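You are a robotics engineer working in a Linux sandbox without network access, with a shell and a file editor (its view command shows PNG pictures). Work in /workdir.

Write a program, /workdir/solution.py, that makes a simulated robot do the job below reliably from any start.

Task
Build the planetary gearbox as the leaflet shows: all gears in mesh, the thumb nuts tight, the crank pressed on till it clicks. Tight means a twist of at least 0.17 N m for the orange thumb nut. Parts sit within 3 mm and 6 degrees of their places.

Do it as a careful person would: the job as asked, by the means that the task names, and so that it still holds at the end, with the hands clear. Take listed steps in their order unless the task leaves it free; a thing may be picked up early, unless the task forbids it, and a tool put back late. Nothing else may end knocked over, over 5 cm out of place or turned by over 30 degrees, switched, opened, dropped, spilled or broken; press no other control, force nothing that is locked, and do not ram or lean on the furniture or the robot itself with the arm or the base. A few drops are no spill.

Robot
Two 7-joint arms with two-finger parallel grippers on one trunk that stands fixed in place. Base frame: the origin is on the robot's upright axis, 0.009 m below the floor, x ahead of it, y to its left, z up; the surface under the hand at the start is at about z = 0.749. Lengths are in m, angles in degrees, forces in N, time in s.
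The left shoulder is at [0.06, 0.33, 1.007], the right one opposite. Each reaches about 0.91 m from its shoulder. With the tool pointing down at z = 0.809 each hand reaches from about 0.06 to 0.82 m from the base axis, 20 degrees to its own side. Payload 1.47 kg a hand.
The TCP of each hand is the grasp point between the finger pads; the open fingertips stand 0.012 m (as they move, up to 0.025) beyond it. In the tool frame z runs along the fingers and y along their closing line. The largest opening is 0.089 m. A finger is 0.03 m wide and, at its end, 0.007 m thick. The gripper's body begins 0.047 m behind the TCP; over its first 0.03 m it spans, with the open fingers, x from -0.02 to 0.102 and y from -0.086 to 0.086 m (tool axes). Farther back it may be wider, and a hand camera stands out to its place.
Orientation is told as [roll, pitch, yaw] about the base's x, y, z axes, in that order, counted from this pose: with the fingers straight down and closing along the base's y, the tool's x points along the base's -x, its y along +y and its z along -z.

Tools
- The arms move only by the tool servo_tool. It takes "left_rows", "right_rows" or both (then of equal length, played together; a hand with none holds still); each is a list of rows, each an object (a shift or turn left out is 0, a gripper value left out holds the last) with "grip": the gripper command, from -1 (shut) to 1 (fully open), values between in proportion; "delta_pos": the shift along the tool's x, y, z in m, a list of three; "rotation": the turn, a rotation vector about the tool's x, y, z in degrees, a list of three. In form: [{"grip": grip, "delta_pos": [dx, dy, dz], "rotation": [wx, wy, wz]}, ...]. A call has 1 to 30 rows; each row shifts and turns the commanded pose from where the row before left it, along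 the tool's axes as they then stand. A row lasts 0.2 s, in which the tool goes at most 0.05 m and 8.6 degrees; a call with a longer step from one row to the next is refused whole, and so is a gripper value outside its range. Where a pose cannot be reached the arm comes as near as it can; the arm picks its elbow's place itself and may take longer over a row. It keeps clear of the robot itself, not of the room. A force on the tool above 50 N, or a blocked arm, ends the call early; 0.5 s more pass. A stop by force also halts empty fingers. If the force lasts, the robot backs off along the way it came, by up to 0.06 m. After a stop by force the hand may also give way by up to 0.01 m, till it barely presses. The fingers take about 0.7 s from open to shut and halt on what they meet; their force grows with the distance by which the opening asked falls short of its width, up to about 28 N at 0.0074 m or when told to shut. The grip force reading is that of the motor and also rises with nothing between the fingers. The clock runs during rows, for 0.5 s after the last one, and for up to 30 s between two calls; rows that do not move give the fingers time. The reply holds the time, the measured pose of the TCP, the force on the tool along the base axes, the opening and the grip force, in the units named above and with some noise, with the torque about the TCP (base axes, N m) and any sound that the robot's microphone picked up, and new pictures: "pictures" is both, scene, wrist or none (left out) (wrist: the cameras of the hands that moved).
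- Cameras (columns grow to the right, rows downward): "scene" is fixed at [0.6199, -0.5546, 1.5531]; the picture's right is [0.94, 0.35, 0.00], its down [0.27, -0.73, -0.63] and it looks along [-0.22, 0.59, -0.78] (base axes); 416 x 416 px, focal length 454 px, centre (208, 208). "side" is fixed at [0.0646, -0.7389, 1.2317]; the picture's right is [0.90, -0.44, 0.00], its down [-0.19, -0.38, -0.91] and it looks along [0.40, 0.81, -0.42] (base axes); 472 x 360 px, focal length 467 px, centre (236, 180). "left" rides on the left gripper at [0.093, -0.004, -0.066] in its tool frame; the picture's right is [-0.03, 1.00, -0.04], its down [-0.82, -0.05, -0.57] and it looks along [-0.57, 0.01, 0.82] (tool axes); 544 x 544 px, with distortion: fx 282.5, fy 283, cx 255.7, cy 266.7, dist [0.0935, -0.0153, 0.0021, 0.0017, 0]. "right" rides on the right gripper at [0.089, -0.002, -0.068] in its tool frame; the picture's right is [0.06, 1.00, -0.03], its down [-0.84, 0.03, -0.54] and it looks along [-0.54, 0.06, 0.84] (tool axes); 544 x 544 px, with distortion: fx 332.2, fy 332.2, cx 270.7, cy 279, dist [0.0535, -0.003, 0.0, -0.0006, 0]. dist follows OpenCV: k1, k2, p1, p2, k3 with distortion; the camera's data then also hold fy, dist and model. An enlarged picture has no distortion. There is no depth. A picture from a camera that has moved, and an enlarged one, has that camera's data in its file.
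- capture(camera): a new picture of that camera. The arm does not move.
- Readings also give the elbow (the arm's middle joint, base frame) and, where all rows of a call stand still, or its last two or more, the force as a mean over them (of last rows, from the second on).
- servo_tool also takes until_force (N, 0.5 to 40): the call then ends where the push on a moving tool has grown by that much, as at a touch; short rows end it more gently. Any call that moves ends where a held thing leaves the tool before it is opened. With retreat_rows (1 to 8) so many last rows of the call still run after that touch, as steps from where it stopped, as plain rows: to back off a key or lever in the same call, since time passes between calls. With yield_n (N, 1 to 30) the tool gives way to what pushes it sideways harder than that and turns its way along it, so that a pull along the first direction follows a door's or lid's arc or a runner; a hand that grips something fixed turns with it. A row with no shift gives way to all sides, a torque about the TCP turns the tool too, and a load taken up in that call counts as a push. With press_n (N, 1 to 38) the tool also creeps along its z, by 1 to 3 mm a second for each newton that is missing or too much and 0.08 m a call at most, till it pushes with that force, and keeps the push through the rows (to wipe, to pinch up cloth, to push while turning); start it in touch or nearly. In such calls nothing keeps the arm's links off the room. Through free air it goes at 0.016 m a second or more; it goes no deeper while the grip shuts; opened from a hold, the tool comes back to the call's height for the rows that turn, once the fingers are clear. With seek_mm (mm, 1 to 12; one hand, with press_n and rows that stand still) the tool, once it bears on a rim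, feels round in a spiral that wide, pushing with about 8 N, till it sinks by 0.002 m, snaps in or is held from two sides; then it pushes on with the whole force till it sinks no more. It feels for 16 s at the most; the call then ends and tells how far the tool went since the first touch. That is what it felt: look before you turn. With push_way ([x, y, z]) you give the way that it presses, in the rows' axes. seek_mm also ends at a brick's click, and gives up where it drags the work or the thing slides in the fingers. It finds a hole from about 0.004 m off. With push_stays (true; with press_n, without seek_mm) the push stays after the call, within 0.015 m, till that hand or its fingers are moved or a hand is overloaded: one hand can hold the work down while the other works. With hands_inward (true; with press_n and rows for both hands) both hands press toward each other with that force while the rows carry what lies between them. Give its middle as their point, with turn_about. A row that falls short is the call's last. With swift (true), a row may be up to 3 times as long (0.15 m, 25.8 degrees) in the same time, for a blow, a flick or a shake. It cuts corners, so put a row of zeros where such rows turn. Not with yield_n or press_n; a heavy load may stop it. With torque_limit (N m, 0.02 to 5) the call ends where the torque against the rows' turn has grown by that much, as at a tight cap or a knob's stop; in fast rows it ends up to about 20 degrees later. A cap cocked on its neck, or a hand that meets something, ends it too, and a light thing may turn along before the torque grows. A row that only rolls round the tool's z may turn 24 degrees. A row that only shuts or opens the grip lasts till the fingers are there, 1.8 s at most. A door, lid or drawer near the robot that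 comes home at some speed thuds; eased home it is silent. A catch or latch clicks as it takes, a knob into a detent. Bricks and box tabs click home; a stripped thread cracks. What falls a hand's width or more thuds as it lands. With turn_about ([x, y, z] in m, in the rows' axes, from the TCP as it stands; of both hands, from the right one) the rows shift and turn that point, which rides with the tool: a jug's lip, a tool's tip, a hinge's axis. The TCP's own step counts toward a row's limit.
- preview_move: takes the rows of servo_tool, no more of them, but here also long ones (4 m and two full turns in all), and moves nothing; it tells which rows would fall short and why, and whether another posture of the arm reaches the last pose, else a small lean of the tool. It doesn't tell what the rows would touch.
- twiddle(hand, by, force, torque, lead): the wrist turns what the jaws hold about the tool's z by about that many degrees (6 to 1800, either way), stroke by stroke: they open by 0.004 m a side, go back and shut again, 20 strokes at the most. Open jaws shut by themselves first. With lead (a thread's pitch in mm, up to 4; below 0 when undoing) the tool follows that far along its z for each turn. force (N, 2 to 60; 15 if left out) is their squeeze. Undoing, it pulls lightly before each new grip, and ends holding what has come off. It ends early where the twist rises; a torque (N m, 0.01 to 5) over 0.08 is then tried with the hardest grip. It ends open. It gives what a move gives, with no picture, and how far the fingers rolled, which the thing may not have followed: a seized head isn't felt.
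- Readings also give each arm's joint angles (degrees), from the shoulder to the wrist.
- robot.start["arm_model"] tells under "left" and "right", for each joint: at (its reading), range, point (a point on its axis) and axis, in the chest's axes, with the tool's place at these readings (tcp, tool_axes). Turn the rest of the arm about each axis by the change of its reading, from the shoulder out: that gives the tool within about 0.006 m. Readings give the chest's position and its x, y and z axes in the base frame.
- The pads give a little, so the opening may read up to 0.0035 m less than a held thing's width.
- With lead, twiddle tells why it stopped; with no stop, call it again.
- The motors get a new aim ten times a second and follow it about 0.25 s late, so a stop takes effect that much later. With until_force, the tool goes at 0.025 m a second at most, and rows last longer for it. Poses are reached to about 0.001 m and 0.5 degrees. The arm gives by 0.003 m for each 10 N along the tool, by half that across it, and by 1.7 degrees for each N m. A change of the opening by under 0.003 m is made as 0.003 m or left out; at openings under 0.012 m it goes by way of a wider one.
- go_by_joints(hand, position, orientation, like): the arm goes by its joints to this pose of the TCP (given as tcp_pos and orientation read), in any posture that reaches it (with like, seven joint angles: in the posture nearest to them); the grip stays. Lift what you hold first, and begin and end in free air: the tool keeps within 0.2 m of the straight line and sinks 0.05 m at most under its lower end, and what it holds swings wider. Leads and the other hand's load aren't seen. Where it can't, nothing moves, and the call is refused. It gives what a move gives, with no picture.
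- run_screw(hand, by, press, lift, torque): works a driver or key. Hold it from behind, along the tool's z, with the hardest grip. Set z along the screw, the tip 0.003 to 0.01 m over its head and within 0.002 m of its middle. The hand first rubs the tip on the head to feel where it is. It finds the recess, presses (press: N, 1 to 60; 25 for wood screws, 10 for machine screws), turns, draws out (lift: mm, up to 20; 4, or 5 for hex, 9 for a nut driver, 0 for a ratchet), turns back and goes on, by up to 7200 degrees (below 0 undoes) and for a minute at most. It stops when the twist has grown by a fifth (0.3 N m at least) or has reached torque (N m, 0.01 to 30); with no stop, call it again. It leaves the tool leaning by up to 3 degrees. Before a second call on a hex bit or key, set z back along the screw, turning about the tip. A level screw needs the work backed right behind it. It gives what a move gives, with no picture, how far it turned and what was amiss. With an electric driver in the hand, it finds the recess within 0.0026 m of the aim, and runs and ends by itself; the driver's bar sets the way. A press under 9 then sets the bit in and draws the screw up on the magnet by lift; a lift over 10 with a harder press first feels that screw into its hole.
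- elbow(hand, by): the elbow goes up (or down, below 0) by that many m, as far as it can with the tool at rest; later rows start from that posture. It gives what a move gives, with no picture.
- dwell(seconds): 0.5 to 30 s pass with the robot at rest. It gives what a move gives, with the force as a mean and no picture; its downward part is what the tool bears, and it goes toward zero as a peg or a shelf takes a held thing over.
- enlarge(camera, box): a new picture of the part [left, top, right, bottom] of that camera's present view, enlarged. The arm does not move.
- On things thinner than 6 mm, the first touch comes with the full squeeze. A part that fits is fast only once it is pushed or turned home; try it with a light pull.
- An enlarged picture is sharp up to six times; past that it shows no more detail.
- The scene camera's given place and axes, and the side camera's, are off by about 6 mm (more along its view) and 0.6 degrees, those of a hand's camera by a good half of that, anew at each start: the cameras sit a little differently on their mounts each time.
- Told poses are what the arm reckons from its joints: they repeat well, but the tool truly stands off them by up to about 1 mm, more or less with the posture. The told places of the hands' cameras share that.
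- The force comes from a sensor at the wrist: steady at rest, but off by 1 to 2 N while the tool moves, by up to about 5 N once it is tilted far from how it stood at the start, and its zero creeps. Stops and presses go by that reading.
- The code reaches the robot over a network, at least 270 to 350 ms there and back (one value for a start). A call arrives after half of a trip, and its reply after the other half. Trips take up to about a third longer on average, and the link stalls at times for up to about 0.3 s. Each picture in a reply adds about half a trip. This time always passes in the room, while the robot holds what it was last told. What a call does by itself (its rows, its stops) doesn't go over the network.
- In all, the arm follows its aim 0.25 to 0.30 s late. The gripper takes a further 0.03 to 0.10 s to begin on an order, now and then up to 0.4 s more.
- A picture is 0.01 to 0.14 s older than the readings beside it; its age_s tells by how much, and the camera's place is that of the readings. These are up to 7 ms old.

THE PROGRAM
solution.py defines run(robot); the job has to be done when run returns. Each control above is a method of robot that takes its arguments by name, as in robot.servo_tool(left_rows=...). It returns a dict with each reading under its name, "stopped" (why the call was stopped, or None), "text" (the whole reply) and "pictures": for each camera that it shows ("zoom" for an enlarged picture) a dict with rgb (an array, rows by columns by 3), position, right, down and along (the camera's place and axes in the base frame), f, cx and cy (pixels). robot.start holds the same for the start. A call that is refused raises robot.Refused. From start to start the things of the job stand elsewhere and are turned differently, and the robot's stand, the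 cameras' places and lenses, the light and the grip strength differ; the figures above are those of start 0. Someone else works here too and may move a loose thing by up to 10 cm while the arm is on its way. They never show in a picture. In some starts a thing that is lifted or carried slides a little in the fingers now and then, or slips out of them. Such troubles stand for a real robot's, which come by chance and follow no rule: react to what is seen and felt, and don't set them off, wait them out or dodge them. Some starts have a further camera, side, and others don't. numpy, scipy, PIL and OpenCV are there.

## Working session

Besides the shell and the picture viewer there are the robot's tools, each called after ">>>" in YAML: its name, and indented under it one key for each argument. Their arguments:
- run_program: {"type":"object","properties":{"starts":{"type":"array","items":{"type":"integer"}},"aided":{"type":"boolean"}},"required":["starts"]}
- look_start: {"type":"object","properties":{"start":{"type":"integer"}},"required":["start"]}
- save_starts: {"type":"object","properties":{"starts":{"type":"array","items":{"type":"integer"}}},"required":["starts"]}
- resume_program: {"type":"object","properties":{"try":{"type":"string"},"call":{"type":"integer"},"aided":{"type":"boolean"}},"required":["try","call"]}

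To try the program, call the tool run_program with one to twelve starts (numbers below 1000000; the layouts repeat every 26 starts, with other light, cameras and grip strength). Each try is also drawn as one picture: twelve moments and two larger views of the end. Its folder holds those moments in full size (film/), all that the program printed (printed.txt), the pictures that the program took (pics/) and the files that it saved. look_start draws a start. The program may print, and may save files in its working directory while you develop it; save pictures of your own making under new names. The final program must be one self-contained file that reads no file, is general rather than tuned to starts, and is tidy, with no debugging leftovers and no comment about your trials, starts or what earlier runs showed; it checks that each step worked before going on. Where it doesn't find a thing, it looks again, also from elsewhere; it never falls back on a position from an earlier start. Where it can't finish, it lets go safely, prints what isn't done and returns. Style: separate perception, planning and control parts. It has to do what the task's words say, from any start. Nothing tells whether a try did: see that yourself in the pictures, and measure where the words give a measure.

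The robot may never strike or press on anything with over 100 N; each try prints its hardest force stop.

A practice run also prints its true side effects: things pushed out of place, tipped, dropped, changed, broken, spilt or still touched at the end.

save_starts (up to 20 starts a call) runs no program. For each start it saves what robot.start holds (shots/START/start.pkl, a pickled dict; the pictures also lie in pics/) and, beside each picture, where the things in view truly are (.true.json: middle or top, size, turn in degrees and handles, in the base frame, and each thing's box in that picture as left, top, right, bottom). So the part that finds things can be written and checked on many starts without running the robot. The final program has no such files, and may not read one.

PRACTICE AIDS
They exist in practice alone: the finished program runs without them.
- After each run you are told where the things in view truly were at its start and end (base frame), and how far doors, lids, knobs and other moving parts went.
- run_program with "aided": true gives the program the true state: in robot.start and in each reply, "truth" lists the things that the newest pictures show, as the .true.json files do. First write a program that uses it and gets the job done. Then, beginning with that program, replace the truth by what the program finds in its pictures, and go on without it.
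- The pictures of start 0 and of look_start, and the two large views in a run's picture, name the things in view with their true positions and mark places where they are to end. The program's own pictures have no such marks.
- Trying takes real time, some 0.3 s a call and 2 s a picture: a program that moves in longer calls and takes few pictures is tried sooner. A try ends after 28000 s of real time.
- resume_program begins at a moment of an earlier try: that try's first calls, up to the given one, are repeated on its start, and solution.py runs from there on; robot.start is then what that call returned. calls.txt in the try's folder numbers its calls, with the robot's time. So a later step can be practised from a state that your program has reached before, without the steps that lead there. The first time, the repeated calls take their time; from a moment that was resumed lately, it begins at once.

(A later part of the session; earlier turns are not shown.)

```bash
cd /workdir && cat src/30_fit.py src/40_survey.py
```

```text
# ----------------------------------------------------------------------------------------------------------------
# Perception: fitting a model's outline to the edges in a picture
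# ----------------------------------------------------------------------------------------------------------------

Outline = namedtuple('Outline', 'points normals tints')
Fit = namedtuple('Fit', 'pose score')


class View:
    """A picture without distortion. camera is its pose; hand is the gripper as it stands in the picture."""

    def __init__(self, rgb, camera, focal, centre, hand):
        self.camera, self.focal, self.centre, self.hand = camera, focal, np.asarray(centre) - 0.5, hand
        self.rgb = cv2.GaussianBlur(np.asarray(rgb, np.float32), (0, 0), 0.8)
        self.size = np.array(self.rgb.shape[1::-1])

    def local(self, points):
        return (points - place_of(self.camera)) @ self.camera[:3, :3]

    def project(self, points):
        local = self.local(points)
        return self.centre + self.focal * local[..., :2] / np.maximum(local[..., 2:], 1e-6)

    def rays(self, pixels):
        return unit(np.c_[(pixels - self.centre) / self.focal, np.ones(len(pixels))] @ self.camera[:3, :3].T)

    def pixel_size(self, points):
        return np.maximum(self.local(points)[..., 2], 0.02) / self.focal

    def frames(self, points, margin=3):
        pixels = self.project(points)
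        return np.all((pixels > margin) & (pixels < self.size - 1 - margin), axis=-1)


def tint_strength(rgb, tint):
    red, green, blue = rgb[..., 0], rgb[..., 1], rgb[..., 2]
    if tint == RED:
        return (red - green - 0.6 * np.abs(green - blue)) / (red + green + 20) * 1.5
    if tint == TEAL:
        return (np.minimum(green, 1.3 * blue) - red) / (red + green + 20)
    if tint == YELLOW:
        return (np.minimum(green, red) - blue - np.maximum(0.7 * red - green, 0)) / (green + blue + 20)
    return np.log((rgb.min(axis=-1) if tint == WHITE else rgb.mean(axis=-1)) + 15)


def hidden(eye, points, things, tints=None, slack=1.2 * MM):
    """Which points lie behind one of the things, or, given their tints, before a solid of the same colour."""
    result = np.zeros(len(points), bool)
    distances = length(points - eye)
    for thing in things:
        origin = apply(inverse(thing.pose), eye)
        rays = unit(points - eye) @ thing.pose[:3, :3]
        offsets = thing.shape.middles - origin
        near = (offsets ** 2).sum(axis=1) - (rays @ offsets.T) ** 2 < thing.shape.radii ** 2
        for index in np.flatnonzero(near.any(axis=0)):
            solid, which = thing.shape.solids[index], np.flatnonzero(near[:, index] & ~result)
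            slope = rays[which] @ solid.faces[:, :3].T + 1e-12
            reach = -(solid.faces[:, :3] @ origin + solid.faces[:, 3]) / slope
            enter = np.where(slope < 0, reach, 0).max(axis=1)
            matters = enter < distances[which] - slack
            if tints is not None and solid.tint != PLAIN:
                matters |= tints[which] == solid.tint
            result[which] = matters & (enter < np.where(slope > 0, reach, np.inf).min(axis=1))
    return result


def silhouette(view, shape, pose, spacing):
    starts, ends, tints = [], [], []
    for solid in shape.solids:
        corners = apply(pose, solid.corners)
        order = cv2.convexHull(view.project(corners).astype(np.float32), returnPoints=False)[:, 0]
        starts.append(corners[order])
        ends.append(corners[np.r_[order[1:], order[0]]])
        tints += [solid.tint] * len(order)
    starts, ends = np.vstack(starts), np.vstack(ends)
    walked = np.r_[0, np.cumsum(length(ends - starts))]
    stations = np.arange(spacing / 2, walked[-1], spacing)
    edge = np.searchsorted(walked, stations) - 1
    share = (stations - walked[edge]) / np.diff(walked)[edge]
    along = unit(view.project(ends[edge]) - view.project(starts[edge]))
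    return Outline(starts[edge] + (ends - starts)[edge] * share[:, None], along[:, ::-1] * [1, -1],
                   np.array(tints)[edge])


def circle_outline(view, circle, pose, spacing):
    angles = np.linspace(0, 2 * np.pi, max(12, int(2 * np.pi * circle.radius * MM / spacing)), endpoint=False)
    radial = np.c_[np.cos(angles), np.sin(angles), 0 * angles]
    points = apply(pose, (radial * circle.radius + [*circle.at, circle.z]) * MM)
    pixels = view.project(points)
    along = unit(np.roll(pixels, -1, axis=0) - np.roll(pixels, 1, axis=0))
    seen = unit(place_of(view.camera) - points) @ pose[:3, 2] * circle.facing > 0.2
    normals = along[:, ::-1] * [-1, 1] * circle.outward * circle.facing
    return Outline(points[seen], normals[seen], np.full(seen.sum(), circle.tint))


def outline(view, shape, pose, others=(), coarseness=1.0):
    """The points of a shape's outline that the view should show, with their outward normals in the picture."""
    eye, pixel = place_of(view.camera), view.pixel_size(apply(pose, shape.middle))
    spacing = coarseness * max(1.5 * pixel, 0.3 * MM + shape.radius / 70)
    things = [view.hand, Part(shape, pose), *others]
    rim = silhouette(view, shape, pose, spacing)
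    beside = rim.points + max(1.5 * pixel, 0.3 * MM) * rim.normals @ view.camera[:3, :2].T
    pieces = [rim] + [circle_outline(view, circle, pose, spacing) for circle in shape.circles]
    points, normals, tints = (np.concatenate(column) for column in zip(*pieces))
    covered = np.r_[hidden(eye, beside, things, rim.tints), hidden(eye, points[len(beside):], things, slack=2 * MM)]
    keep = view.frames(points) & ~covered
    return Outline(points[keep], normals[keep], tints[keep])


def search(view, shape, guesses, radius, others=()):
    """The guessed poses, each slid level by up to radius to where it suits the picture best; the best first."""
    pixel = view.pixel_size(apply(guesses[0], shape.middle))
    shrink = max(1.0, (0.25 * MM + max(shape.radius / 120, radius / 60)) / pixel)
    small = cv2.resize(view.rgb, None, fx=1 / shrink, fy=1 / shrink, interpolation=cv2.INTER_AREA)
    span = int(np.ceil(radius / pixel / shrink))
    windows, fits = {}, []
    for tint in {piece.tint for piece in (*shape.solids, *shape.circles)}:
        strength = cv2.GaussianBlur(tint_strength(small, tint), (0, 0), 0.8)
        fall = -np.dstack(np.gradient(strength)[::-1])
        fall /= length(fall)[..., None] + 0.03
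        fall = np.pad(fall, ((span + 1, span + 1), (span + 1, span + 1), (0, 0)))
        windows[tint] = np.lib.stride_tricks.sliding_window_view(fall, (2 * span + 1,) * 2, axis=(0, 1))
    for pose in guesses:
        edges = outline(view, shape, pose, others, coarseness=2)
        cells = np.round((view.project(edges.points) + 0.5) / shrink + 0.5).astype(int)
        total = np.zeros((2 * span + 1,) * 2)
        for tint, window in windows.items():
            mine = edges.tints == tint
            match = np.einsum('nkij,nk->nij', window[cells[mine, 1], cells[mine, 0]],
                              edges.normals[mine].astype(np.float32))
            total += (np.abs(match) if tint == PLAIN else np.maximum(match, -0.5 * match * (tint == WHITE))).sum(0)
        row, column = np.unravel_index(total.argmax(), total.shape)
        middle = apply(pose, shape.middle)
        ray = view.rays(view.project(middle[None]) + shrink * np.array([column - span, row - span]))[0]
        moved = place_of(view.camera) + ray * (middle[2] - view.camera[2, 3]) / min(ray[2], -0.05)
        fits.append(Fit(shift(moved - middle) @ pose if total.any() else pose, total.max() / (len(cells) + 10)))
    return sorted(fits, key=lambda fit: -fit.score)


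def edge_profiles(view, edges, span):
    """How strong an edge of the right colour lies at each pixel step along each outline point's normal."""
    steps = np.arange(-span - 3, span + 4)
    lines = view.project(edges.points)[:, None] + edges.normals[:, None] * steps[:, None]
    across = edges.normals[:, None, ::-1] * [1, -1]
    colours = sum(cv2.remap(view.rgb, (lines + side * across).astype(np.float32), None, cv2.INTER_LINEAR,
                            borderMode=cv2.BORDER_REPLICATE) for side in (-1, 0, 1)) / 3
    inner, outer = colours[:, 2:-4], colours[:, 4:-2]
    profiles = length(inner - outer) / (colours.mean(axis=(1, 2))[:, None] + 25)
    for tint in set(edges.tints) - {PLAIN}:
        mine = edges.tints == tint
        strength = tint_strength(colours[mine], tint)
        fall = strength[:, 1:-5] - strength[:, 5:-1]
        profiles[mine] *= np.clip(fall / 0.12, 0.4 if tint == WHITE else 0.0, 1.0)
    return profiles


def nearest_edges(profiles, expected, width):
    """For each profile the place and strength of its best peak near the expected step."""
    before, here, after = profiles[:, :-2], profiles[:, 1:-1], profiles[:, 2:]
    steps = np.arange(here.shape[1]) - here.shape[1] // 2
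    places = steps + np.clip((after - before) / (2 * (2 * here - before - after) + 1e-9), -0.5, 0.5)
    peaks = np.where((here >= before) & (here > after), here, 0)
    best = (peaks / (peaks + 0.3) * np.exp(-0.5 * ((places - expected[:, None]) / width) ** 2)).argmax(axis=1)
    rows = np.arange(len(best))
    return places[rows, best], peaks[rows, best]


def refine(views, shape, pose, spread, prior=None, axes=None, others=(), radius=1.5 * MM):
    """Pulls a pose onto the edges in the views. spread is how far it may differ from the prior: three shifts and
    three turns, along and about axes. The score is the share of the outline that then lies on an edge."""
    prior = pose if prior is None else prior
    axes = np.eye(3) if axes is None else axes
    spread = np.r_[spread[:3], np.radians(spread[3:])] + 1e-7
    score = 0.0
    for radii in ((radius, radius, radius / 2), (radius / 2, 0.4 * MM, 0.25 * MM, 0.25 * MM)):
        sights = []
        for view in views:
            edges = outline(view, shape, pose, others)
            if len(edges.points) >= 12:
                pixel = view.pixel_size(apply(pose, shape.middle))
                profiles = edge_profiles(view, edges, int(2 * radii[0] / pixel) + 4)
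                sights.append((view, apply(inverse(pose), edges.points), edges, pixel, profiles))
        if not sights:
            return Fit(pose, 0.0)
        for width in radii:
            middle = apply(pose, shape.middle)
            drift = np.r_[(middle - apply(prior, shape.middle)) @ axes,
                          np.radians(turn_of(pose @ inverse(prior))) @ axes]
            rows, wanted, matched = [np.diag(1 / spread)], [-drift / spread], []
            for view, model, edges, pixel, profiles in sights:
                points = apply(pose, model)
                now = ((view.project(points) - view.project(edges.points)) * edges.normals).sum(axis=1)
                tolerance = max(width / pixel, 1.0)
                found, strength = nearest_edges(profiles, now, tolerance)
                miss = found - now
                local = view.local(points)
                pull = np.c_[edges.normals, -(edges.normals * local[:, :2]).sum(axis=1) / local[:, 2]]
                pull = pull * (view.focal / local[:, 2:]) @ view.camera[:3, :3].T
                trust = strength ** 2 / (strength ** 2 + 0.08 ** 2) / (1 + (2 * miss / tolerance) ** 2) ** 2
                weight = np.sqrt(trust * min(1.0, 60 / len(miss))) / max(0.4, 0.1 * MM / pixel)
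                rows.append(np.c_[pull @ axes, np.cross(points - middle, pull) @ axes] * weight[:, None])
                wanted.append(miss * weight)
                matched.append((strength > 0.05) & (np.abs(miss) < max(0.9, 0.3 * MM / pixel)))
            step = np.linalg.lstsq(np.vstack(rows), np.concatenate(wanted), rcond=None)[0]
            pose = shift(middle + axes @ step[:3]) @ turn(*np.degrees(axes @ step[3:])) @ shift(-middle) @ pose
            score = np.concatenate(matched).mean()
    return Fit(pose, score)


def resting(height_spread, tilt_spread=0.0):
    """The spread of a thing that rests on something level."""
    return np.array([0.05, 0.05, height_spread, tilt_spread, tilt_spread, 30])


def all_turns(shape, pose):
    """The pose turned about the upright through its middle, in steps fine enough for a search."""
    period = shape.period if abs(pose[2, 2]) > 0.99 else 360
    middle = apply(pose, shape.middle)
    return [shift(middle) @ turn(z=angle) @ shift(-middle) @ pose
            for angle in np.arange(0, max(period, 1), 4 if shape.radius > 0.06 else 7.5)]


def like(shape, pose, earlier):
    """Of the poses in which the shape looks the same, the one nearest to an earlier pose."""
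    turned_by = yaw_of(inverse(earlier) @ pose)
    return pose @ turn(z=(wrap(turned_by, shape.period) if shape.period else 0) - turned_by)


def locate(view, shape, guesses, radius, spread, others=()):
    """The best fit of a shape within radius of any of the guessed poses."""
    rough = search(view, shape, guesses, radius, others)
    return max((refine([view], shape, fit.pose, spread, others=others) for fit in rough[:2]),
               key=lambda fit: fit.score)


# ----------------------------------------------------------------------------------------------------------------
# Perception: the bench as a whole
# ----------------------------------------------------------------------------------------------------------------

BENCH_LOW, BENCH_HIGH = np.array([0.17, -0.72, 0.70]), np.array([1.1, 0.72, 1.08])
CELL = 1.5 * MM

Patch = namedtuple('Patch', 'tint middle radius')


def cover(view, things):
    """The pixels that the things cover."""
    mask = np.zeros(view.rgb.shape[:2], np.uint8)
    for thing in things:
        for solid in thing.shape.solids:
            pixels = np.clip(view.project(apply(thing.pose, solid.corners)), -5000, 5000)
            cv2.fillConvexPoly(mask, cv2.convexHull(pixels.astype(np.int32)), 1)
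    return mask


def hand_mask(view):
    return cv2.dilate(cover(view, [view.hand]), np.ones((25, 25))) > 0


def stereo_points(first, second):
    """Points on whatever has a pattern, from two views that were taken side by side."""
    left, right = (first, second) if first.local(place_of(second.camera))[0] > 0 else (second, first)
    baseline = place_of(right.camera) - place_of(left.camera)
    down = unit(np.cross(left.camera[:3, 2], baseline))
    axes = np.c_[unit(baseline), down, np.cross(unit(baseline), down)]
    lens = np.array([[left.focal, 0, left.centre[0]], [0, left.focal, left.centre[1]], [0, 0, 1]])
    greys, masks, margin = [], [], 128
    for view in (left, right):
        warp = lens @ axes.T @ view.camera[:3, :3] @ inverse(lens)
        grey = cv2.warpPerspective(np.sqrt(255 * view.rgb.mean(axis=2)), warp, tuple(view.size),
                                   borderMode=cv2.BORDER_REPLICATE)
        greys.append(np.pad(grey.round().astype(np.uint8), ((0, 0), (margin, 0))))
        masks.append(hand_mask(view))
    matcher = cv2.StereoSGBM_create(0, margin, 7, P1=300, P2=1500, disp12MaxDiff=1, preFilterCap=31,
                                    uniquenessRatio=20, speckleWindowSize=300, speckleRange=1)
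    disparity = matcher.compute(*greys)[:, margin:] / 16
    rows, columns = np.indices(disparity.shape, dtype=np.float32)
    sources = (columns - disparity).astype(np.float32)
    slopes = [cv2.Sobel(grey[:, margin:], cv2.CV_32F, 1, 0) for grey in greys]
    mine, other = slopes[0], cv2.remap(slopes[1] * ~masks[1], sources, rows, cv2.INTER_LINEAR)
    likeness = 2 * cv2.blur(mine * other, (11, 11)) / (cv2.blur(mine ** 2 + other ** 2, (11, 11)) + 20)
    good = (disparity > 8) & (sources > 3) & (likeness > 0.85) & (np.abs(mine) > 16) & ~masks[0]
    local = np.c_[columns[good], rows[good], np.ones(good.sum())] @ inverse(lens).T
    points = place_of(left.camera) + local * (left.focal * length(baseline) / disparity[good, None]) @ axes.T
    return points[np.all((points > BENCH_LOW) & (points < BENCH_HIGH), axis=1)]


def commonest_height(points):
    counts, edges = np.histogram(points[:, 2], np.arange(BENCH_LOW[2], BENCH_LOW[2] + 0.1, 2 * MM))
    return edges[np.convolve(counts, np.hanning(9), 'same').argmax()]


class PlanView:
    """A view redrawn as seen from straight above the bench."""

    def __init__(self, view, table):
        xs, ys = (np.arange(BENCH_LOW[axis], BENCH_HIGH[axis], CELL) for axis in (0, 1))
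        self.view = view
        self.points = np.stack(np.broadcast_arrays(xs[:, None], ys[None], table + 10 * MM), axis=-1)
        self.pixels = view.project(self.points).astype(np.float32)
        self.rgb = cv2.remap(view.rgb, self.pixels, None, cv2.INTER_LINEAR, borderMode=cv2.BORDER_REFLECT)

    def open_cells(self, known):
        """The cells that are in view and covered neither by the hand nor by one of the known things."""
        covered = cv2.dilate(cover(self.view, known), np.ones((9, 9))) | hand_mask(self.view)
        return cv2.remap(1 - covered, self.pixels, None, cv2.INTER_NEAREST)

    def dark_disc(self, radius, seen):
        """Where a disc of this radius is most evenly darker than what lies round it, if anywhere."""
        light = cv2.GaussianBlur(tint_strength(self.rgb, PLAIN), (0, 0), 1)
        light[seen == 0], votes = np.nan, 0.0
        for angle in range(0, 360, 10):
            inner, outer = (np.roll(light, -np.round(polar(radius + step, angle) / CELL).astype(int), (0, 1))
                            for step in (-8 * MM, 14 * MM))
            votes = votes + np.nan_to_num(np.clip((outer - inner) / 0.3, -1, 1)) / 36
        votes = cv2.GaussianBlur(votes, (0, 0), 2)
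        best = np.unravel_index(votes.argmax(), votes.shape)
        return [Patch(PLAIN, self.points[best], radius)] if votes[best] > 0.35 else []

    def tinted(self, tint, seen):
        """The patches that have clearly more of a tint than what lies round them."""
        strength = tint_strength(self.rgb, tint)
        offset = 3 if tint == WHITE else -1
        background = cv2.medianBlur(np.uint8(np.clip((strength - offset) * 90, 0, 255)), 71) / 90 + offset
        mask = seen & (strength - background > {RED: 0.08, TEAL: 0.12, YELLOW: 0.15, WHITE: 0.2}[tint])
        if tint == WHITE:
            mask &= tint_strength(self.rgb, PLAIN) - strength < 0.2
        mask = cv2.morphologyEx(mask, cv2.MORPH_CLOSE, np.ones((3, 3)))
        contours = cv2.findContours(mask, cv2.RETR_EXTERNAL, cv2.CHAIN_APPROX_SIMPLE)[0]
        circles = [cv2.minEnclosingCircle(contour) for contour in contours
                   if cv2.contourArea(cv2.convexHull(contour)) * CELL ** 2 > 40 * MM ** 2]
        return [Patch(tint, self.points[round(row), round(column)], radius * CELL)
                for (column, row), radius in circles]

    def patches(self, tint, known):
        seen = self.open_cells(known)
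        return self.dark_disc(BASE.footprint, seen) if tint == PLAIN else self.tinted(tint, seen)


def could_be(patch, shape):
    return patch.tint == shape.tint and 0.55 * shape.footprint < patch.radius < 2.2 * shape.radius


def identify(view, patch, shapes, floor, tumbled, others=()):
    """Which of the shapes suits a patch best, and its fit. A tumbled part may lie any way up."""
    fits = []
    for shape in shapes:
        for tilt in (0, *(RESTS.get(shape, ()) if tumbled or shape is CRANK else ())):
            guesses = all_turns(shape, shift([*patch.middle[:2], floor]) @ lying(shape, tilt))
            radius = abs(patch.radius - shape.footprint) + 0.2 * shape.radius + 8 * MM
            fits.append((shape, locate(view, shape, guesses, radius, resting(4 * MM, 5 if tilt else 0), others)))
    return max(fits, key=lambda pair: pair[1].score)


def calibrate(views, points):
    """The camera's error on its mount, and the true place of one point that each view has measured."""
    seen = np.array([view.local(point) for view, point in zip(views, points)])

    def misses(values):
        error = shift(values[:3] * MM) @ turn(*values[3:6])
        off = np.array([apply(inverse(view.camera @ error), values[6:] * MM) for view in views]) - seen
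        in_depth = unit(seen) * (off * unit(seen)).sum(axis=1)[:, None]
        return np.r_[(off - 0.85 * in_depth).ravel() / (0.15 * MM), values[:3] / 5, values[3:6] / 0.5]

    values = least_squares(misses, np.r_[np.zeros(6), np.mean(points, axis=0) / MM]).x
    values = least_squares(misses, values, loss='soft_l1').x
    return shift(values[:3] * MM) @ turn(*values[3:6]), values[6:] * MM, np.std(misses(values))


class Bench:
    """What is known of the bench: its height, the things of the kit, and points on everything else."""

    def __init__(self):
        self.table = None
        self.parts = []
        self.clutter = np.empty((0, 3))
        self.extent = None

    @property
    def base(self):
        return self.all(BASE)[0]

    def all(self, shape):
        return [part for part in self.parts if part.shape is shape]

    def fitted(self, shape):
        return [part for part in self.parts if part.host and part.shape is shape]

    def loose(self, shape):
        return [part for part in self.all(shape) if not part.host]

    def missing(self):
        return [shape for shape, count in KIT.items() if len(self.all(shape)) < count]

    def near(self, point, radius, but=None):
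        return [part for part in self.parts
                if part is not but and length((part.middle - point)[:2]) < radius + part.shape.radius]

    def put(self, part, pose):
        """Gives a part a new pose, and with it all that rides on it."""
        for rider in self.parts:
            if rider.host is part:
                self.put(rider, pose @ inverse(part.pose) @ rider.pose)
        part.pose = pose

    def set_table(self, height):
        for part in self.parts:
            part.pose = raised(part.pose, height - self.table)
        self.table = height

    def take_stock(self, points):
        """Keeps the points that belong to no part as clutter, and the area over which the parts lie as safe ground."""
        clouds = np.vstack([part.cloud for part in self.parts])
        self.extent = ConvexHull(clouds[:, :2]).equations
        points = points[points[:, 2] > self.table + 15 * MM]
        points = points[cKDTree(clouds * [1, 1, 0.5]).query(points * [1, 1, 0.5])[0] > 22 * MM]
        crowd = cKDTree(points)
        tops = thinned(points, 10 * MM)
        tops = tops[crowd.query_ball_point(tops, 12 * MM, return_length=True) > 25]
        columns = np.vstack([tops - depth * UP for depth in np.arange(0, 0.35, 0.02)])
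        self.clutter = thinned(columns[columns[:, 2] > self.table], 15 * MM)
```

```bash
cd /workdir && cat src/50_reach.py src/60_plan.py src/65_leaflet.py
```

```text
# ----------------------------------------------------------------------------------------------------------------
# Planning: what an arm reaches
# ----------------------------------------------------------------------------------------------------------------

ROW_SHIFT, ROW_TURN = 0.04, 7.5


def hand_pose(point, yaw, lean=0.0):
    """The tool at a point with its camera looking toward yaw; a lean swings the fingers toward the camera's side."""
    return level(point, yaw) @ turn(y=lean) @ FINGERS_DOWN


class Reach:
    """An arm seen as a shoulder, an elbow above the line to the wrist, and a wrist that can't turn all round."""

    UPPER_ARM, FOREARM, WRIST_OFFSET, HAND, GIRTH = 0.2977, 0.3512, 0.076, 0.247, 0.055

    def __init__(self, shoulder):
        self.shoulder = shoulder

    def bearing(self, point):
        return heading(point - self.shoulder)

    def distance(self, point):
        return length((point - self.shoulder)[:2])

    def coordinates(self, pose):
        """Place, lean (a rotation vector) and twist, which is 0 with the camera away from the shoulder."""
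        lean = swing(-UP, pose[:3, 2])
        return np.r_[place_of(pose), lean, wrap(yaw_of(turn(*-lean) @ pose) - self.bearing(place_of(pose)))]

    def pose_at(self, coordinates):
        point, lean, twist = coordinates[:3], coordinates[3:6], coordinates[6]
        return shift(point) @ turn(*lean) @ hand_pose(0, twist + self.bearing(point) + 180)

    def joints(self, pose):
        """The places of the elbow, of the wrist's joint and of the top of the hand."""
        along = pose[:3, 2]
        top = place_of(pose) - self.HAND * along
        wrist = top - self.WRIST_OFFSET * unit(np.cross(along, toward(self.bearing(top) + 90)))
        span = np.clip(length(wrist - self.shoulder), 0.1, self.UPPER_ARM + self.FOREARM)
        out = (span ** 2 + self.UPPER_ARM ** 2 - self.FOREARM ** 2) / (2 * span)
        line = unit(wrist - self.shoulder)
        rise = np.sqrt(max(self.UPPER_ARM ** 2 - out ** 2, 0)) * unit(UP - line * line[2])
        return self.shoulder + out * line + rise, wrist, top

    def strain(self, pose):
        """0 for an easy pose, 1 or more near a limit and infinite beyond it."""
        _, wrist, top = self.joints(pose)
        along, bearing = pose[:3, 2], self.bearing(top)
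        sideways, inward = (np.degrees(np.arcsin(along @ toward(bearing + angle))) for angle in (90, 180))
        shares = np.array([(length(wrist - self.shoulder) - 0.59) / 0.045,
                           (0.3 - self.distance(top)) / 0.08,
                           (abs(self.coordinates(pose)[6]) + abs(sideways) - 125) / 33,
                           (abs(sideways) - 5) / 35, (inward - 10) / 25])
        return np.inf if shares.max() > 1 else (np.maximum(shares, 0) ** 2).sum()

    def ease(self, point):
        """The strain of working straight down on a point."""
        return self.strain(hand_pose(point + 0.03 * UP, self.bearing(point) + 180))

    def line(self, start, end, step=ROW_SHIFT):
        """The poses of the rows that lead from one pose to another."""
        first, last = self.coordinates(start), self.coordinates(end)
        count = max(1, int(np.ceil(length(last[:3] - first[:3]) / step - 1e-6)))
        while True:
            poses = [self.pose_at(stage) for stage in np.linspace(first, last, count + 1)]
            widest = max(length(turn_of(inverse(before) @ after)) for before, after in itertools.pairwise(poses))
            if widest <= ROW_TURN:
                return poses[1:]
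            count = int(np.ceil(count * widest / ROW_TURN))


# ----------------------------------------------------------------------------------------------------------------
# Planning: grasps, places to set things down, viewpoints and routes
# ----------------------------------------------------------------------------------------------------------------

Grasp = namedtuple('Grasp', 'tool width cost')  # tool is the hand's pose in the frame of the part
Transfer = namedtuple('Transfer', 'cost reach grasp opening goal')

STRAIGHT, LEANING, FOR_RIGHTING = (0,), (0, 15, 25, 35, 45, -15), (-10, -17)
WIDEST_LEAN = 57


def grasps(part, leans, to_fit=False):
    """The ways to take a part with the closing line level, the pads as low as they may go."""
    frame = part.pose if part.upright else shift([*part.middle[:2], part.cloud[:, 2].min()])
    posed = inverse(frame) @ part.pose
    for hold in HOLDS[part.shape]:
        contacts = apply(posed, [np.r_[hold.at, z] * MM for z in np.linspace(hold.low, hold.high, 8)])
        floor, tip = (hold.low if part.upright else 1.6) * MM, fingertip(hold.width * MM)
        for angle, lean in itertools.product(hold.headings if hold.fits or not to_fit else (), leans):
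            line = posed[:3, :3] @ toward(angle)
            if abs(line[2]) > 0.13:
                continue
            axes, found = hand_pose(0, heading(line) - 90, lean), []
            for slide in (0,) if part.upright and not lean else np.arange(-16, 17, 2) * MM:
                point = contacts.mean(axis=0) + slide * toward(heading(line) - 90)
                point[2] = floor + 15 * MM * abs(axes[2, 0])
                tool = placed(axes, point - tip * axes[:3, 2])
                local = apply(inverse(tool), contacts)
                bite = np.minimum(15 * MM - np.abs(local[:, 0]), tip - local[:, 2]).max()
                if bite > 2.5 * MM:
                    found.append(Grasp(inverse(posed) @ tool, hold.width * MM, 4 * MM / bite + abs(lean) / 50))
            yield from sorted(found, key=lambda grasp: grasp.cost)[:1 if part.upright else None]


def lean_of(tool):
    return np.degrees(np.arctan2(tool[2, 0], -tool[2, 2]))


class Planner:
    def __init__(self, bench, reaches):
        self.bench, self.reaches = bench, reaches
        self.failures = []

    def wariness(self, reach, tool):
        """The cost of a pose for being like one in which something went wrong."""
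        return sum(max(0.0, 1 - length(turn_of(inverse(pose) @ tool)) / 50)
                   for failed, pose in self.failures
                   if failed is reach and length(place_of(pose) - place_of(tool)) < 0.04)

    def obstacles(self, but=None):
        """Points on everything that stands on the bench, and the room to be left round each."""
        parts = np.vstack([np.empty((0, 3))] + [part.cloud for part in self.bench.parts if part is not but])
        return np.vstack([parts, self.bench.clutter]), np.r_[np.zeros(len(parts)), [12 * MM] * len(self.bench.clutter)]

    def clearance(self, reach, tool, boxes, obstacles):
        """How far the hand's boxes and the forearm keep from the obstacles and, but for the fingers, the bench."""
        points, room = obstacles
        slack = np.where(boxes[:, 1, 2] > -0.005, 0, 3 * MM)
        middles, halves = boxes.mean(axis=1), np.ptp(boxes, axis=1) / 2
        undersides = apply(tool, middles)[:, 2] - halves @ np.abs(tool[2, :3]) - slack
        gaps = [0.03, undersides[slack > 0].min() - self.bench.table]
        close = (np.abs(points[:, :2] - tool[:2, 3]).max(axis=1) < 0.22) & (points[:, 2] > undersides.min() - 0.04)
        local, heights, local_room = apply(inverse(tool), points[close]), points[close, 2], room[close]
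        for middle, half, underside, margin in zip(middles, halves, undersides, slack):
            tall = heights > underside - 0.04
            distances = length(np.maximum(np.abs(local[tall] - middle) - half, 0)) - local_room[tall]
            gaps.append(distances.min(initial=1) - margin)
        joints = (*reach.joints(tool), apply(tool, [0, 0, -0.2]))
        lowest = min(joint[2] for joint in joints) - reach.GIRTH
        tall = points[points[:, 2] > lowest - 0.03]
        gaps += [distance_to_segment(tall, *link).min(initial=1) - reach.GIRTH for link in itertools.pairwise(joints)]
        return min(*gaps, lowest - self.bench.table)

    def crowding(self, reach, tool, gap, obstacles):
        clearance = self.clearance(reach, tool, hand_boxes(gap), obstacles)
        return (3 * MM / clearance) ** 2 if clearance > 1 * MM else np.inf

    def picks(self, part, options):
        """The workable ways to pick a part up, as transfers without a goal, the cheapest first."""
        obstacles, found = self.obstacles(but=part), []
        own = part.cloud, np.zeros(len(part.shape.cloud))
        for grasp, reach in itertools.product(options, self.reaches):
            tool = part.pose @ grasp.tool
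            cost = grasp.cost + reach.strain(tool)
            if cost < np.inf and self.clearance(reach, tool, hand_boxes(grasp.width + 6 * MM), own) > 1 * MM:
                for spare, penalty in ((14 * MM, 0.0), (7 * MM, 0.4)):
                    crowding = self.crowding(reach, tool, grasp.width + spare, obstacles)
                    total = cost + crowding + penalty + self.wariness(reach, tool)
                    found.append(Transfer(total, reach, grasp, grasp.width + spare, None))
                    if crowding < 0.4:
                        break
        return sorted((pick for pick in found if pick.cost < np.inf), key=lambda pick: pick.cost)

    def cheapest(self, part, transfers):
        """The best of the transfers, counting what it takes to put the part at the goal; None if none will do."""
        obstacles, known, best = self.obstacles(but=part), {}, None
        for transfer in sorted(transfers, key=lambda transfer: transfer.cost):
            if best and transfer.cost >= best.cost:
                break
            reach, tool, gap = transfer.reach, transfer.goal @ transfer.grasp.tool, transfer.grasp.width + LETTING_GO
            key = reach, gap, (tool.round(4) + 0.0).tobytes()
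            if key not in known:
                known[key] = reach.strain(tool)
                if known[key] < np.inf:
                    known[key] += self.crowding(reach, tool, gap, obstacles) + self.wariness(reach, tool)
            if transfer.cost + known[key] < (best.cost if best else np.inf):
                best = transfer._replace(cost=transfer.cost + known[key])
        return best

    def fitting(self, part, goals):
        """The transfer that takes a part straight to one of the goals."""
        picks = self.picks(part, grasps(part, STRAIGHT, to_fit=True)) if part.upright else []
        return self.cheapest(part, [
            pick._replace(goal=goal, cost=pick.cost + abs(wrap(yaw_of(goal) - yaw_of(part.pose))) / 1000)
            for pick, goal in itertools.product(picks, goals)])

    def free_spots(self, part, destination):
        """Free places from which an arm can take a part on to its destination, each with a cost."""
        low, high, table = BENCH_LOW, BENCH_HIGH, self.bench.table
        grid = np.mgrid[low[0]:high[0]:0.01, low[1]:high[1]:0.01].reshape(2, -1).T
        inside = -(grid @ self.bench.extent[:, :2].T + self.bench.extent[:, 2]).max(axis=1)
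        room = cKDTree(self.obstacles(but=part)[0][:, :2]).query(grid)[0] - part.shape.radius
        usable = (inside > min(part.shape.radius, 0.04)) & (room > 8 * MM)
        spots = np.c_[grid, np.full(len(grid), table), 0.015 / room][usable]
        for spot in thinned(spots[np.argsort(spots[:, 3])], [0.06, 0.06, 1, np.inf]):
            onward = min(reach.ease(spot[:3]) + reach.ease(destination) for reach in self.reaches)
            if onward < np.inf:
                yield spot[:3], spot[3] + 2 * onward + length(spot[:3] - part.middle)

    def relay(self, part, destination):
        """The transfer that sets a part down as it lies, where it is handier."""
        rest = shift(-np.r_[part.middle[:2], part.cloud[:, 2].min()]) @ part.pose
        if part.upright:
            rest = turn(z=yaw_of(part.pose)) @ lying(part.shape, 0)
        picks = self.picks(part, grasps(part, LEANING))
        picks = [pick for reach in self.reaches for pick in [pick for pick in picks if pick.reach is reach][:3]]
        transfers = []
        for pick, (spot, cost), yaw in itertools.product(picks, self.free_spots(part, destination),
                                                         range(-150, 181, 30)):
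            goal = level(spot, yaw) @ rest
            cost += abs(yaw) / 500 + 1 - goal[:3, 2] @ toward(pick.reach.bearing(spot))
            transfers.append(pick._replace(goal=goal, cost=pick.cost + cost))
        return self.cheapest(part, transfers)

    def righting(self, part, destination):
        """The transfer that turns a lying part so nearly upright that it settles on its foot."""
        spots, transfers, seen = list(self.free_spots(part, destination)), [], set()
        for pick in self.picks(part, grasps(part, FOR_RIGHTING)):
            axis = pick.grasp.tool[2, :3]
            short = np.degrees(np.arctan2(axis[0], -axis[2])) % 360 - WIDEST_LEAN
            key = pick.reach, pick.grasp.tool.tobytes()
            if short > 125 or key in seen:
                continue
            seen.add(key)
            tool = hand_pose(0, 180, WIDEST_LEAN + min(short, 0))
            rest = tool @ inverse(pick.grasp.tool)
            foot = apply(rest, part.shape.corners)[:, 2].min()
            fall = max(0.0, foot - apply(tool, box_corners(hand_boxes(pick.grasp.width)))[:, 2].min() + 1 * MM)
            rest = shift(-np.r_[apply(rest, part.shape.middle)[:2], foot - fall]) @ rest
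            transfers += [pick._replace(goal=level(spot, pick.reach.bearing(spot) + aside) @ rest,
                                        cost=pick.cost + cost + max(short, 0) / 20 + fall / (3 * MM))
                          for (spot, cost), aside in itertools.product(spots, (0, -12, 12)) if fall < 8 * MM]
        return self.cheapest(part, transfers)

    def viewpoints(self, reach, mount, point, radius, like, boxes, but=None):
        """Poses from which the hand's camera looks steeply down on a ball, those nearest to a given pose first."""
        obstacles, found = self.obstacles(but), []
        for extra, lean, yaw in itertools.product((0, 0.05, 0.12), (0, 20, 40), range(-160, 181, 20)):
            distance = max(0.17, 2.4 * radius) + extra
            slant = np.arcsin(radius / distance) + np.radians(4)
            tool = hand_pose(0, heading(like[:3, 1]) - 90 + yaw, lean)
            tool = placed(tool, point - apply(tool, place_of(mount) + distance * np.r_[-np.sin(slant), 0, np.cos(slant)]))
            cost = reach.strain(tool) / 2 + abs(yaw) / 120 + abs(lean - lean_of(like)) / 30 + extra * 8
            if cost < np.inf:
                found.append((cost + self.wariness(reach, tool), tool))
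        return (tool for _, tool in sorted(found, key=lambda pair: pair[0])
                if self.clearance(reach, tool, boxes, obstacles) > 15 * MM)

    def route(self, reach, start, goal, boxes, but=None):
        """The corners of the lowest way up, across and down that keeps clear of everything."""
        obstacles = self.obstacles(but)
        for height in self.bench.table + np.array([0.07, 0.1, 0.13, 0.16, 0.2, 0.25, 0.31, 0.38]):
            first, last = (raised(pose, max(0.0, height - pose[2, 3])) for pose in (start, goal))
            if all(self.clearance(reach, pose, boxes, obstacles) > 12 * MM
                   for pose in (first, *reach.line(first, last, 0.02))):
                break
        return [pose for pose, then in ((first, start), (last, goal)) if pose[2, 3] > then[2, 3] + 1 * MM] + [goal]


# ----------------------------------------------------------------------------------------------------------------
# Planning: the leaflet
# ----------------------------------------------------------------------------------------------------------------

class Seat:
    """Where a part goes: over a point of its host, at a height above the bench, by way of a pin that ends at entry.
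    guide is the thing with that pin, and yaw a function that tells how the part has to be turned."""

    def __init__(self, bench, shape, host, at, height, entry, guide=None, yaw=None):
        self.bench, self.shape, self.host, self.at = bench, shape, host, np.r_[at, 0] * MM
        self.height, self.entry, self.guide = height * MM, entry * MM, guide or host
        self.yaw = yaw or (lambda seat: yaw_of(host.pose))

    @property
    def point(self):
        return np.r_[apply(self.host.pose, self.at)[:2], self.bench.table + self.height]

    def goals(self):
        return [level(self.point, self.yaw(self) + angle) for angle in range(0, 360, self.shape.period % 360 or 15)]

    def goal_like(self, pose):
        if self.shape.period % 360 == 0:
            return level(self.point, yaw_of(pose))
        return min(self.goals(), key=lambda goal: abs(wrap(yaw_of(goal) - yaw_of(pose))))


def planet_yaw(seat):
    """The turn that puts a planet's tooth into a gap of the ring, which has three times as many."""
    ring = seat.bench.fitted(RING)[0].pose
    direction = heading(seat.point - place_of(ring))
    return direction + 3 * (yaw_of(ring) - direction)


def sun_yaw(seat):
    """The turn that gives the sun a gap for each planet's nearest tooth."""
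    yaws = [15 + 2 * heading(planet.middle - seat.point) - yaw_of(planet.pose) for planet in seat.bench.fitted(PLANET)]
    return heading(sum(toward(12 * yaw) for yaw in yaws)) / 12


def leaflet(bench):
    """The seats in the leaflet's order."""
    base, centre = bench.base, (0, 0)
    pins, studs = ([polar(radius, angle) for angle in THIRDS] for radius in (PLANET_CIRCLE, STUD_CIRCLE))
    yield Seat(bench, BEARING, base, centre, 14.5, PIN_TOP)
    yield Seat(bench, CARRIER, base, centre, 14.6, PIN_TOP, bench.fitted(BEARING)[0])
    carrier = bench.fitted(CARRIER)[0]
    yield from (Seat(bench, BEARING, carrier, pin, 24, 34) for pin in pins)
    yield Seat(bench, RING, base, centre, 14, STUD_TOP)
    for bearing in [bearing for bearing in bench.fitted(BEARING) if bearing.host is carrier]:
        yield Seat(bench, PLANET, bearing, centre, 24.4, 38, yaw=planet_yaw)
    yield Seat(bench, SUN, base, centre, 24, 50, carrier, sun_yaw)
    sun = bench.fitted(SUN)[0]
    yield from (Seat(bench, SPACER, base, stud, 38, STUD_TOP) for stud in studs)
    yield Seat(bench, BRIDGE, base, centre, 56, 81)
    yield Seat(bench, BEARING, sun, centre, 58.2, 81)
    yield from (Seat(bench, NUT, base, stud, 65.2, STUD_TOP) for stud in studs)
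    yield Seat(bench, CRANK, sun, centre, 70, 81)
```

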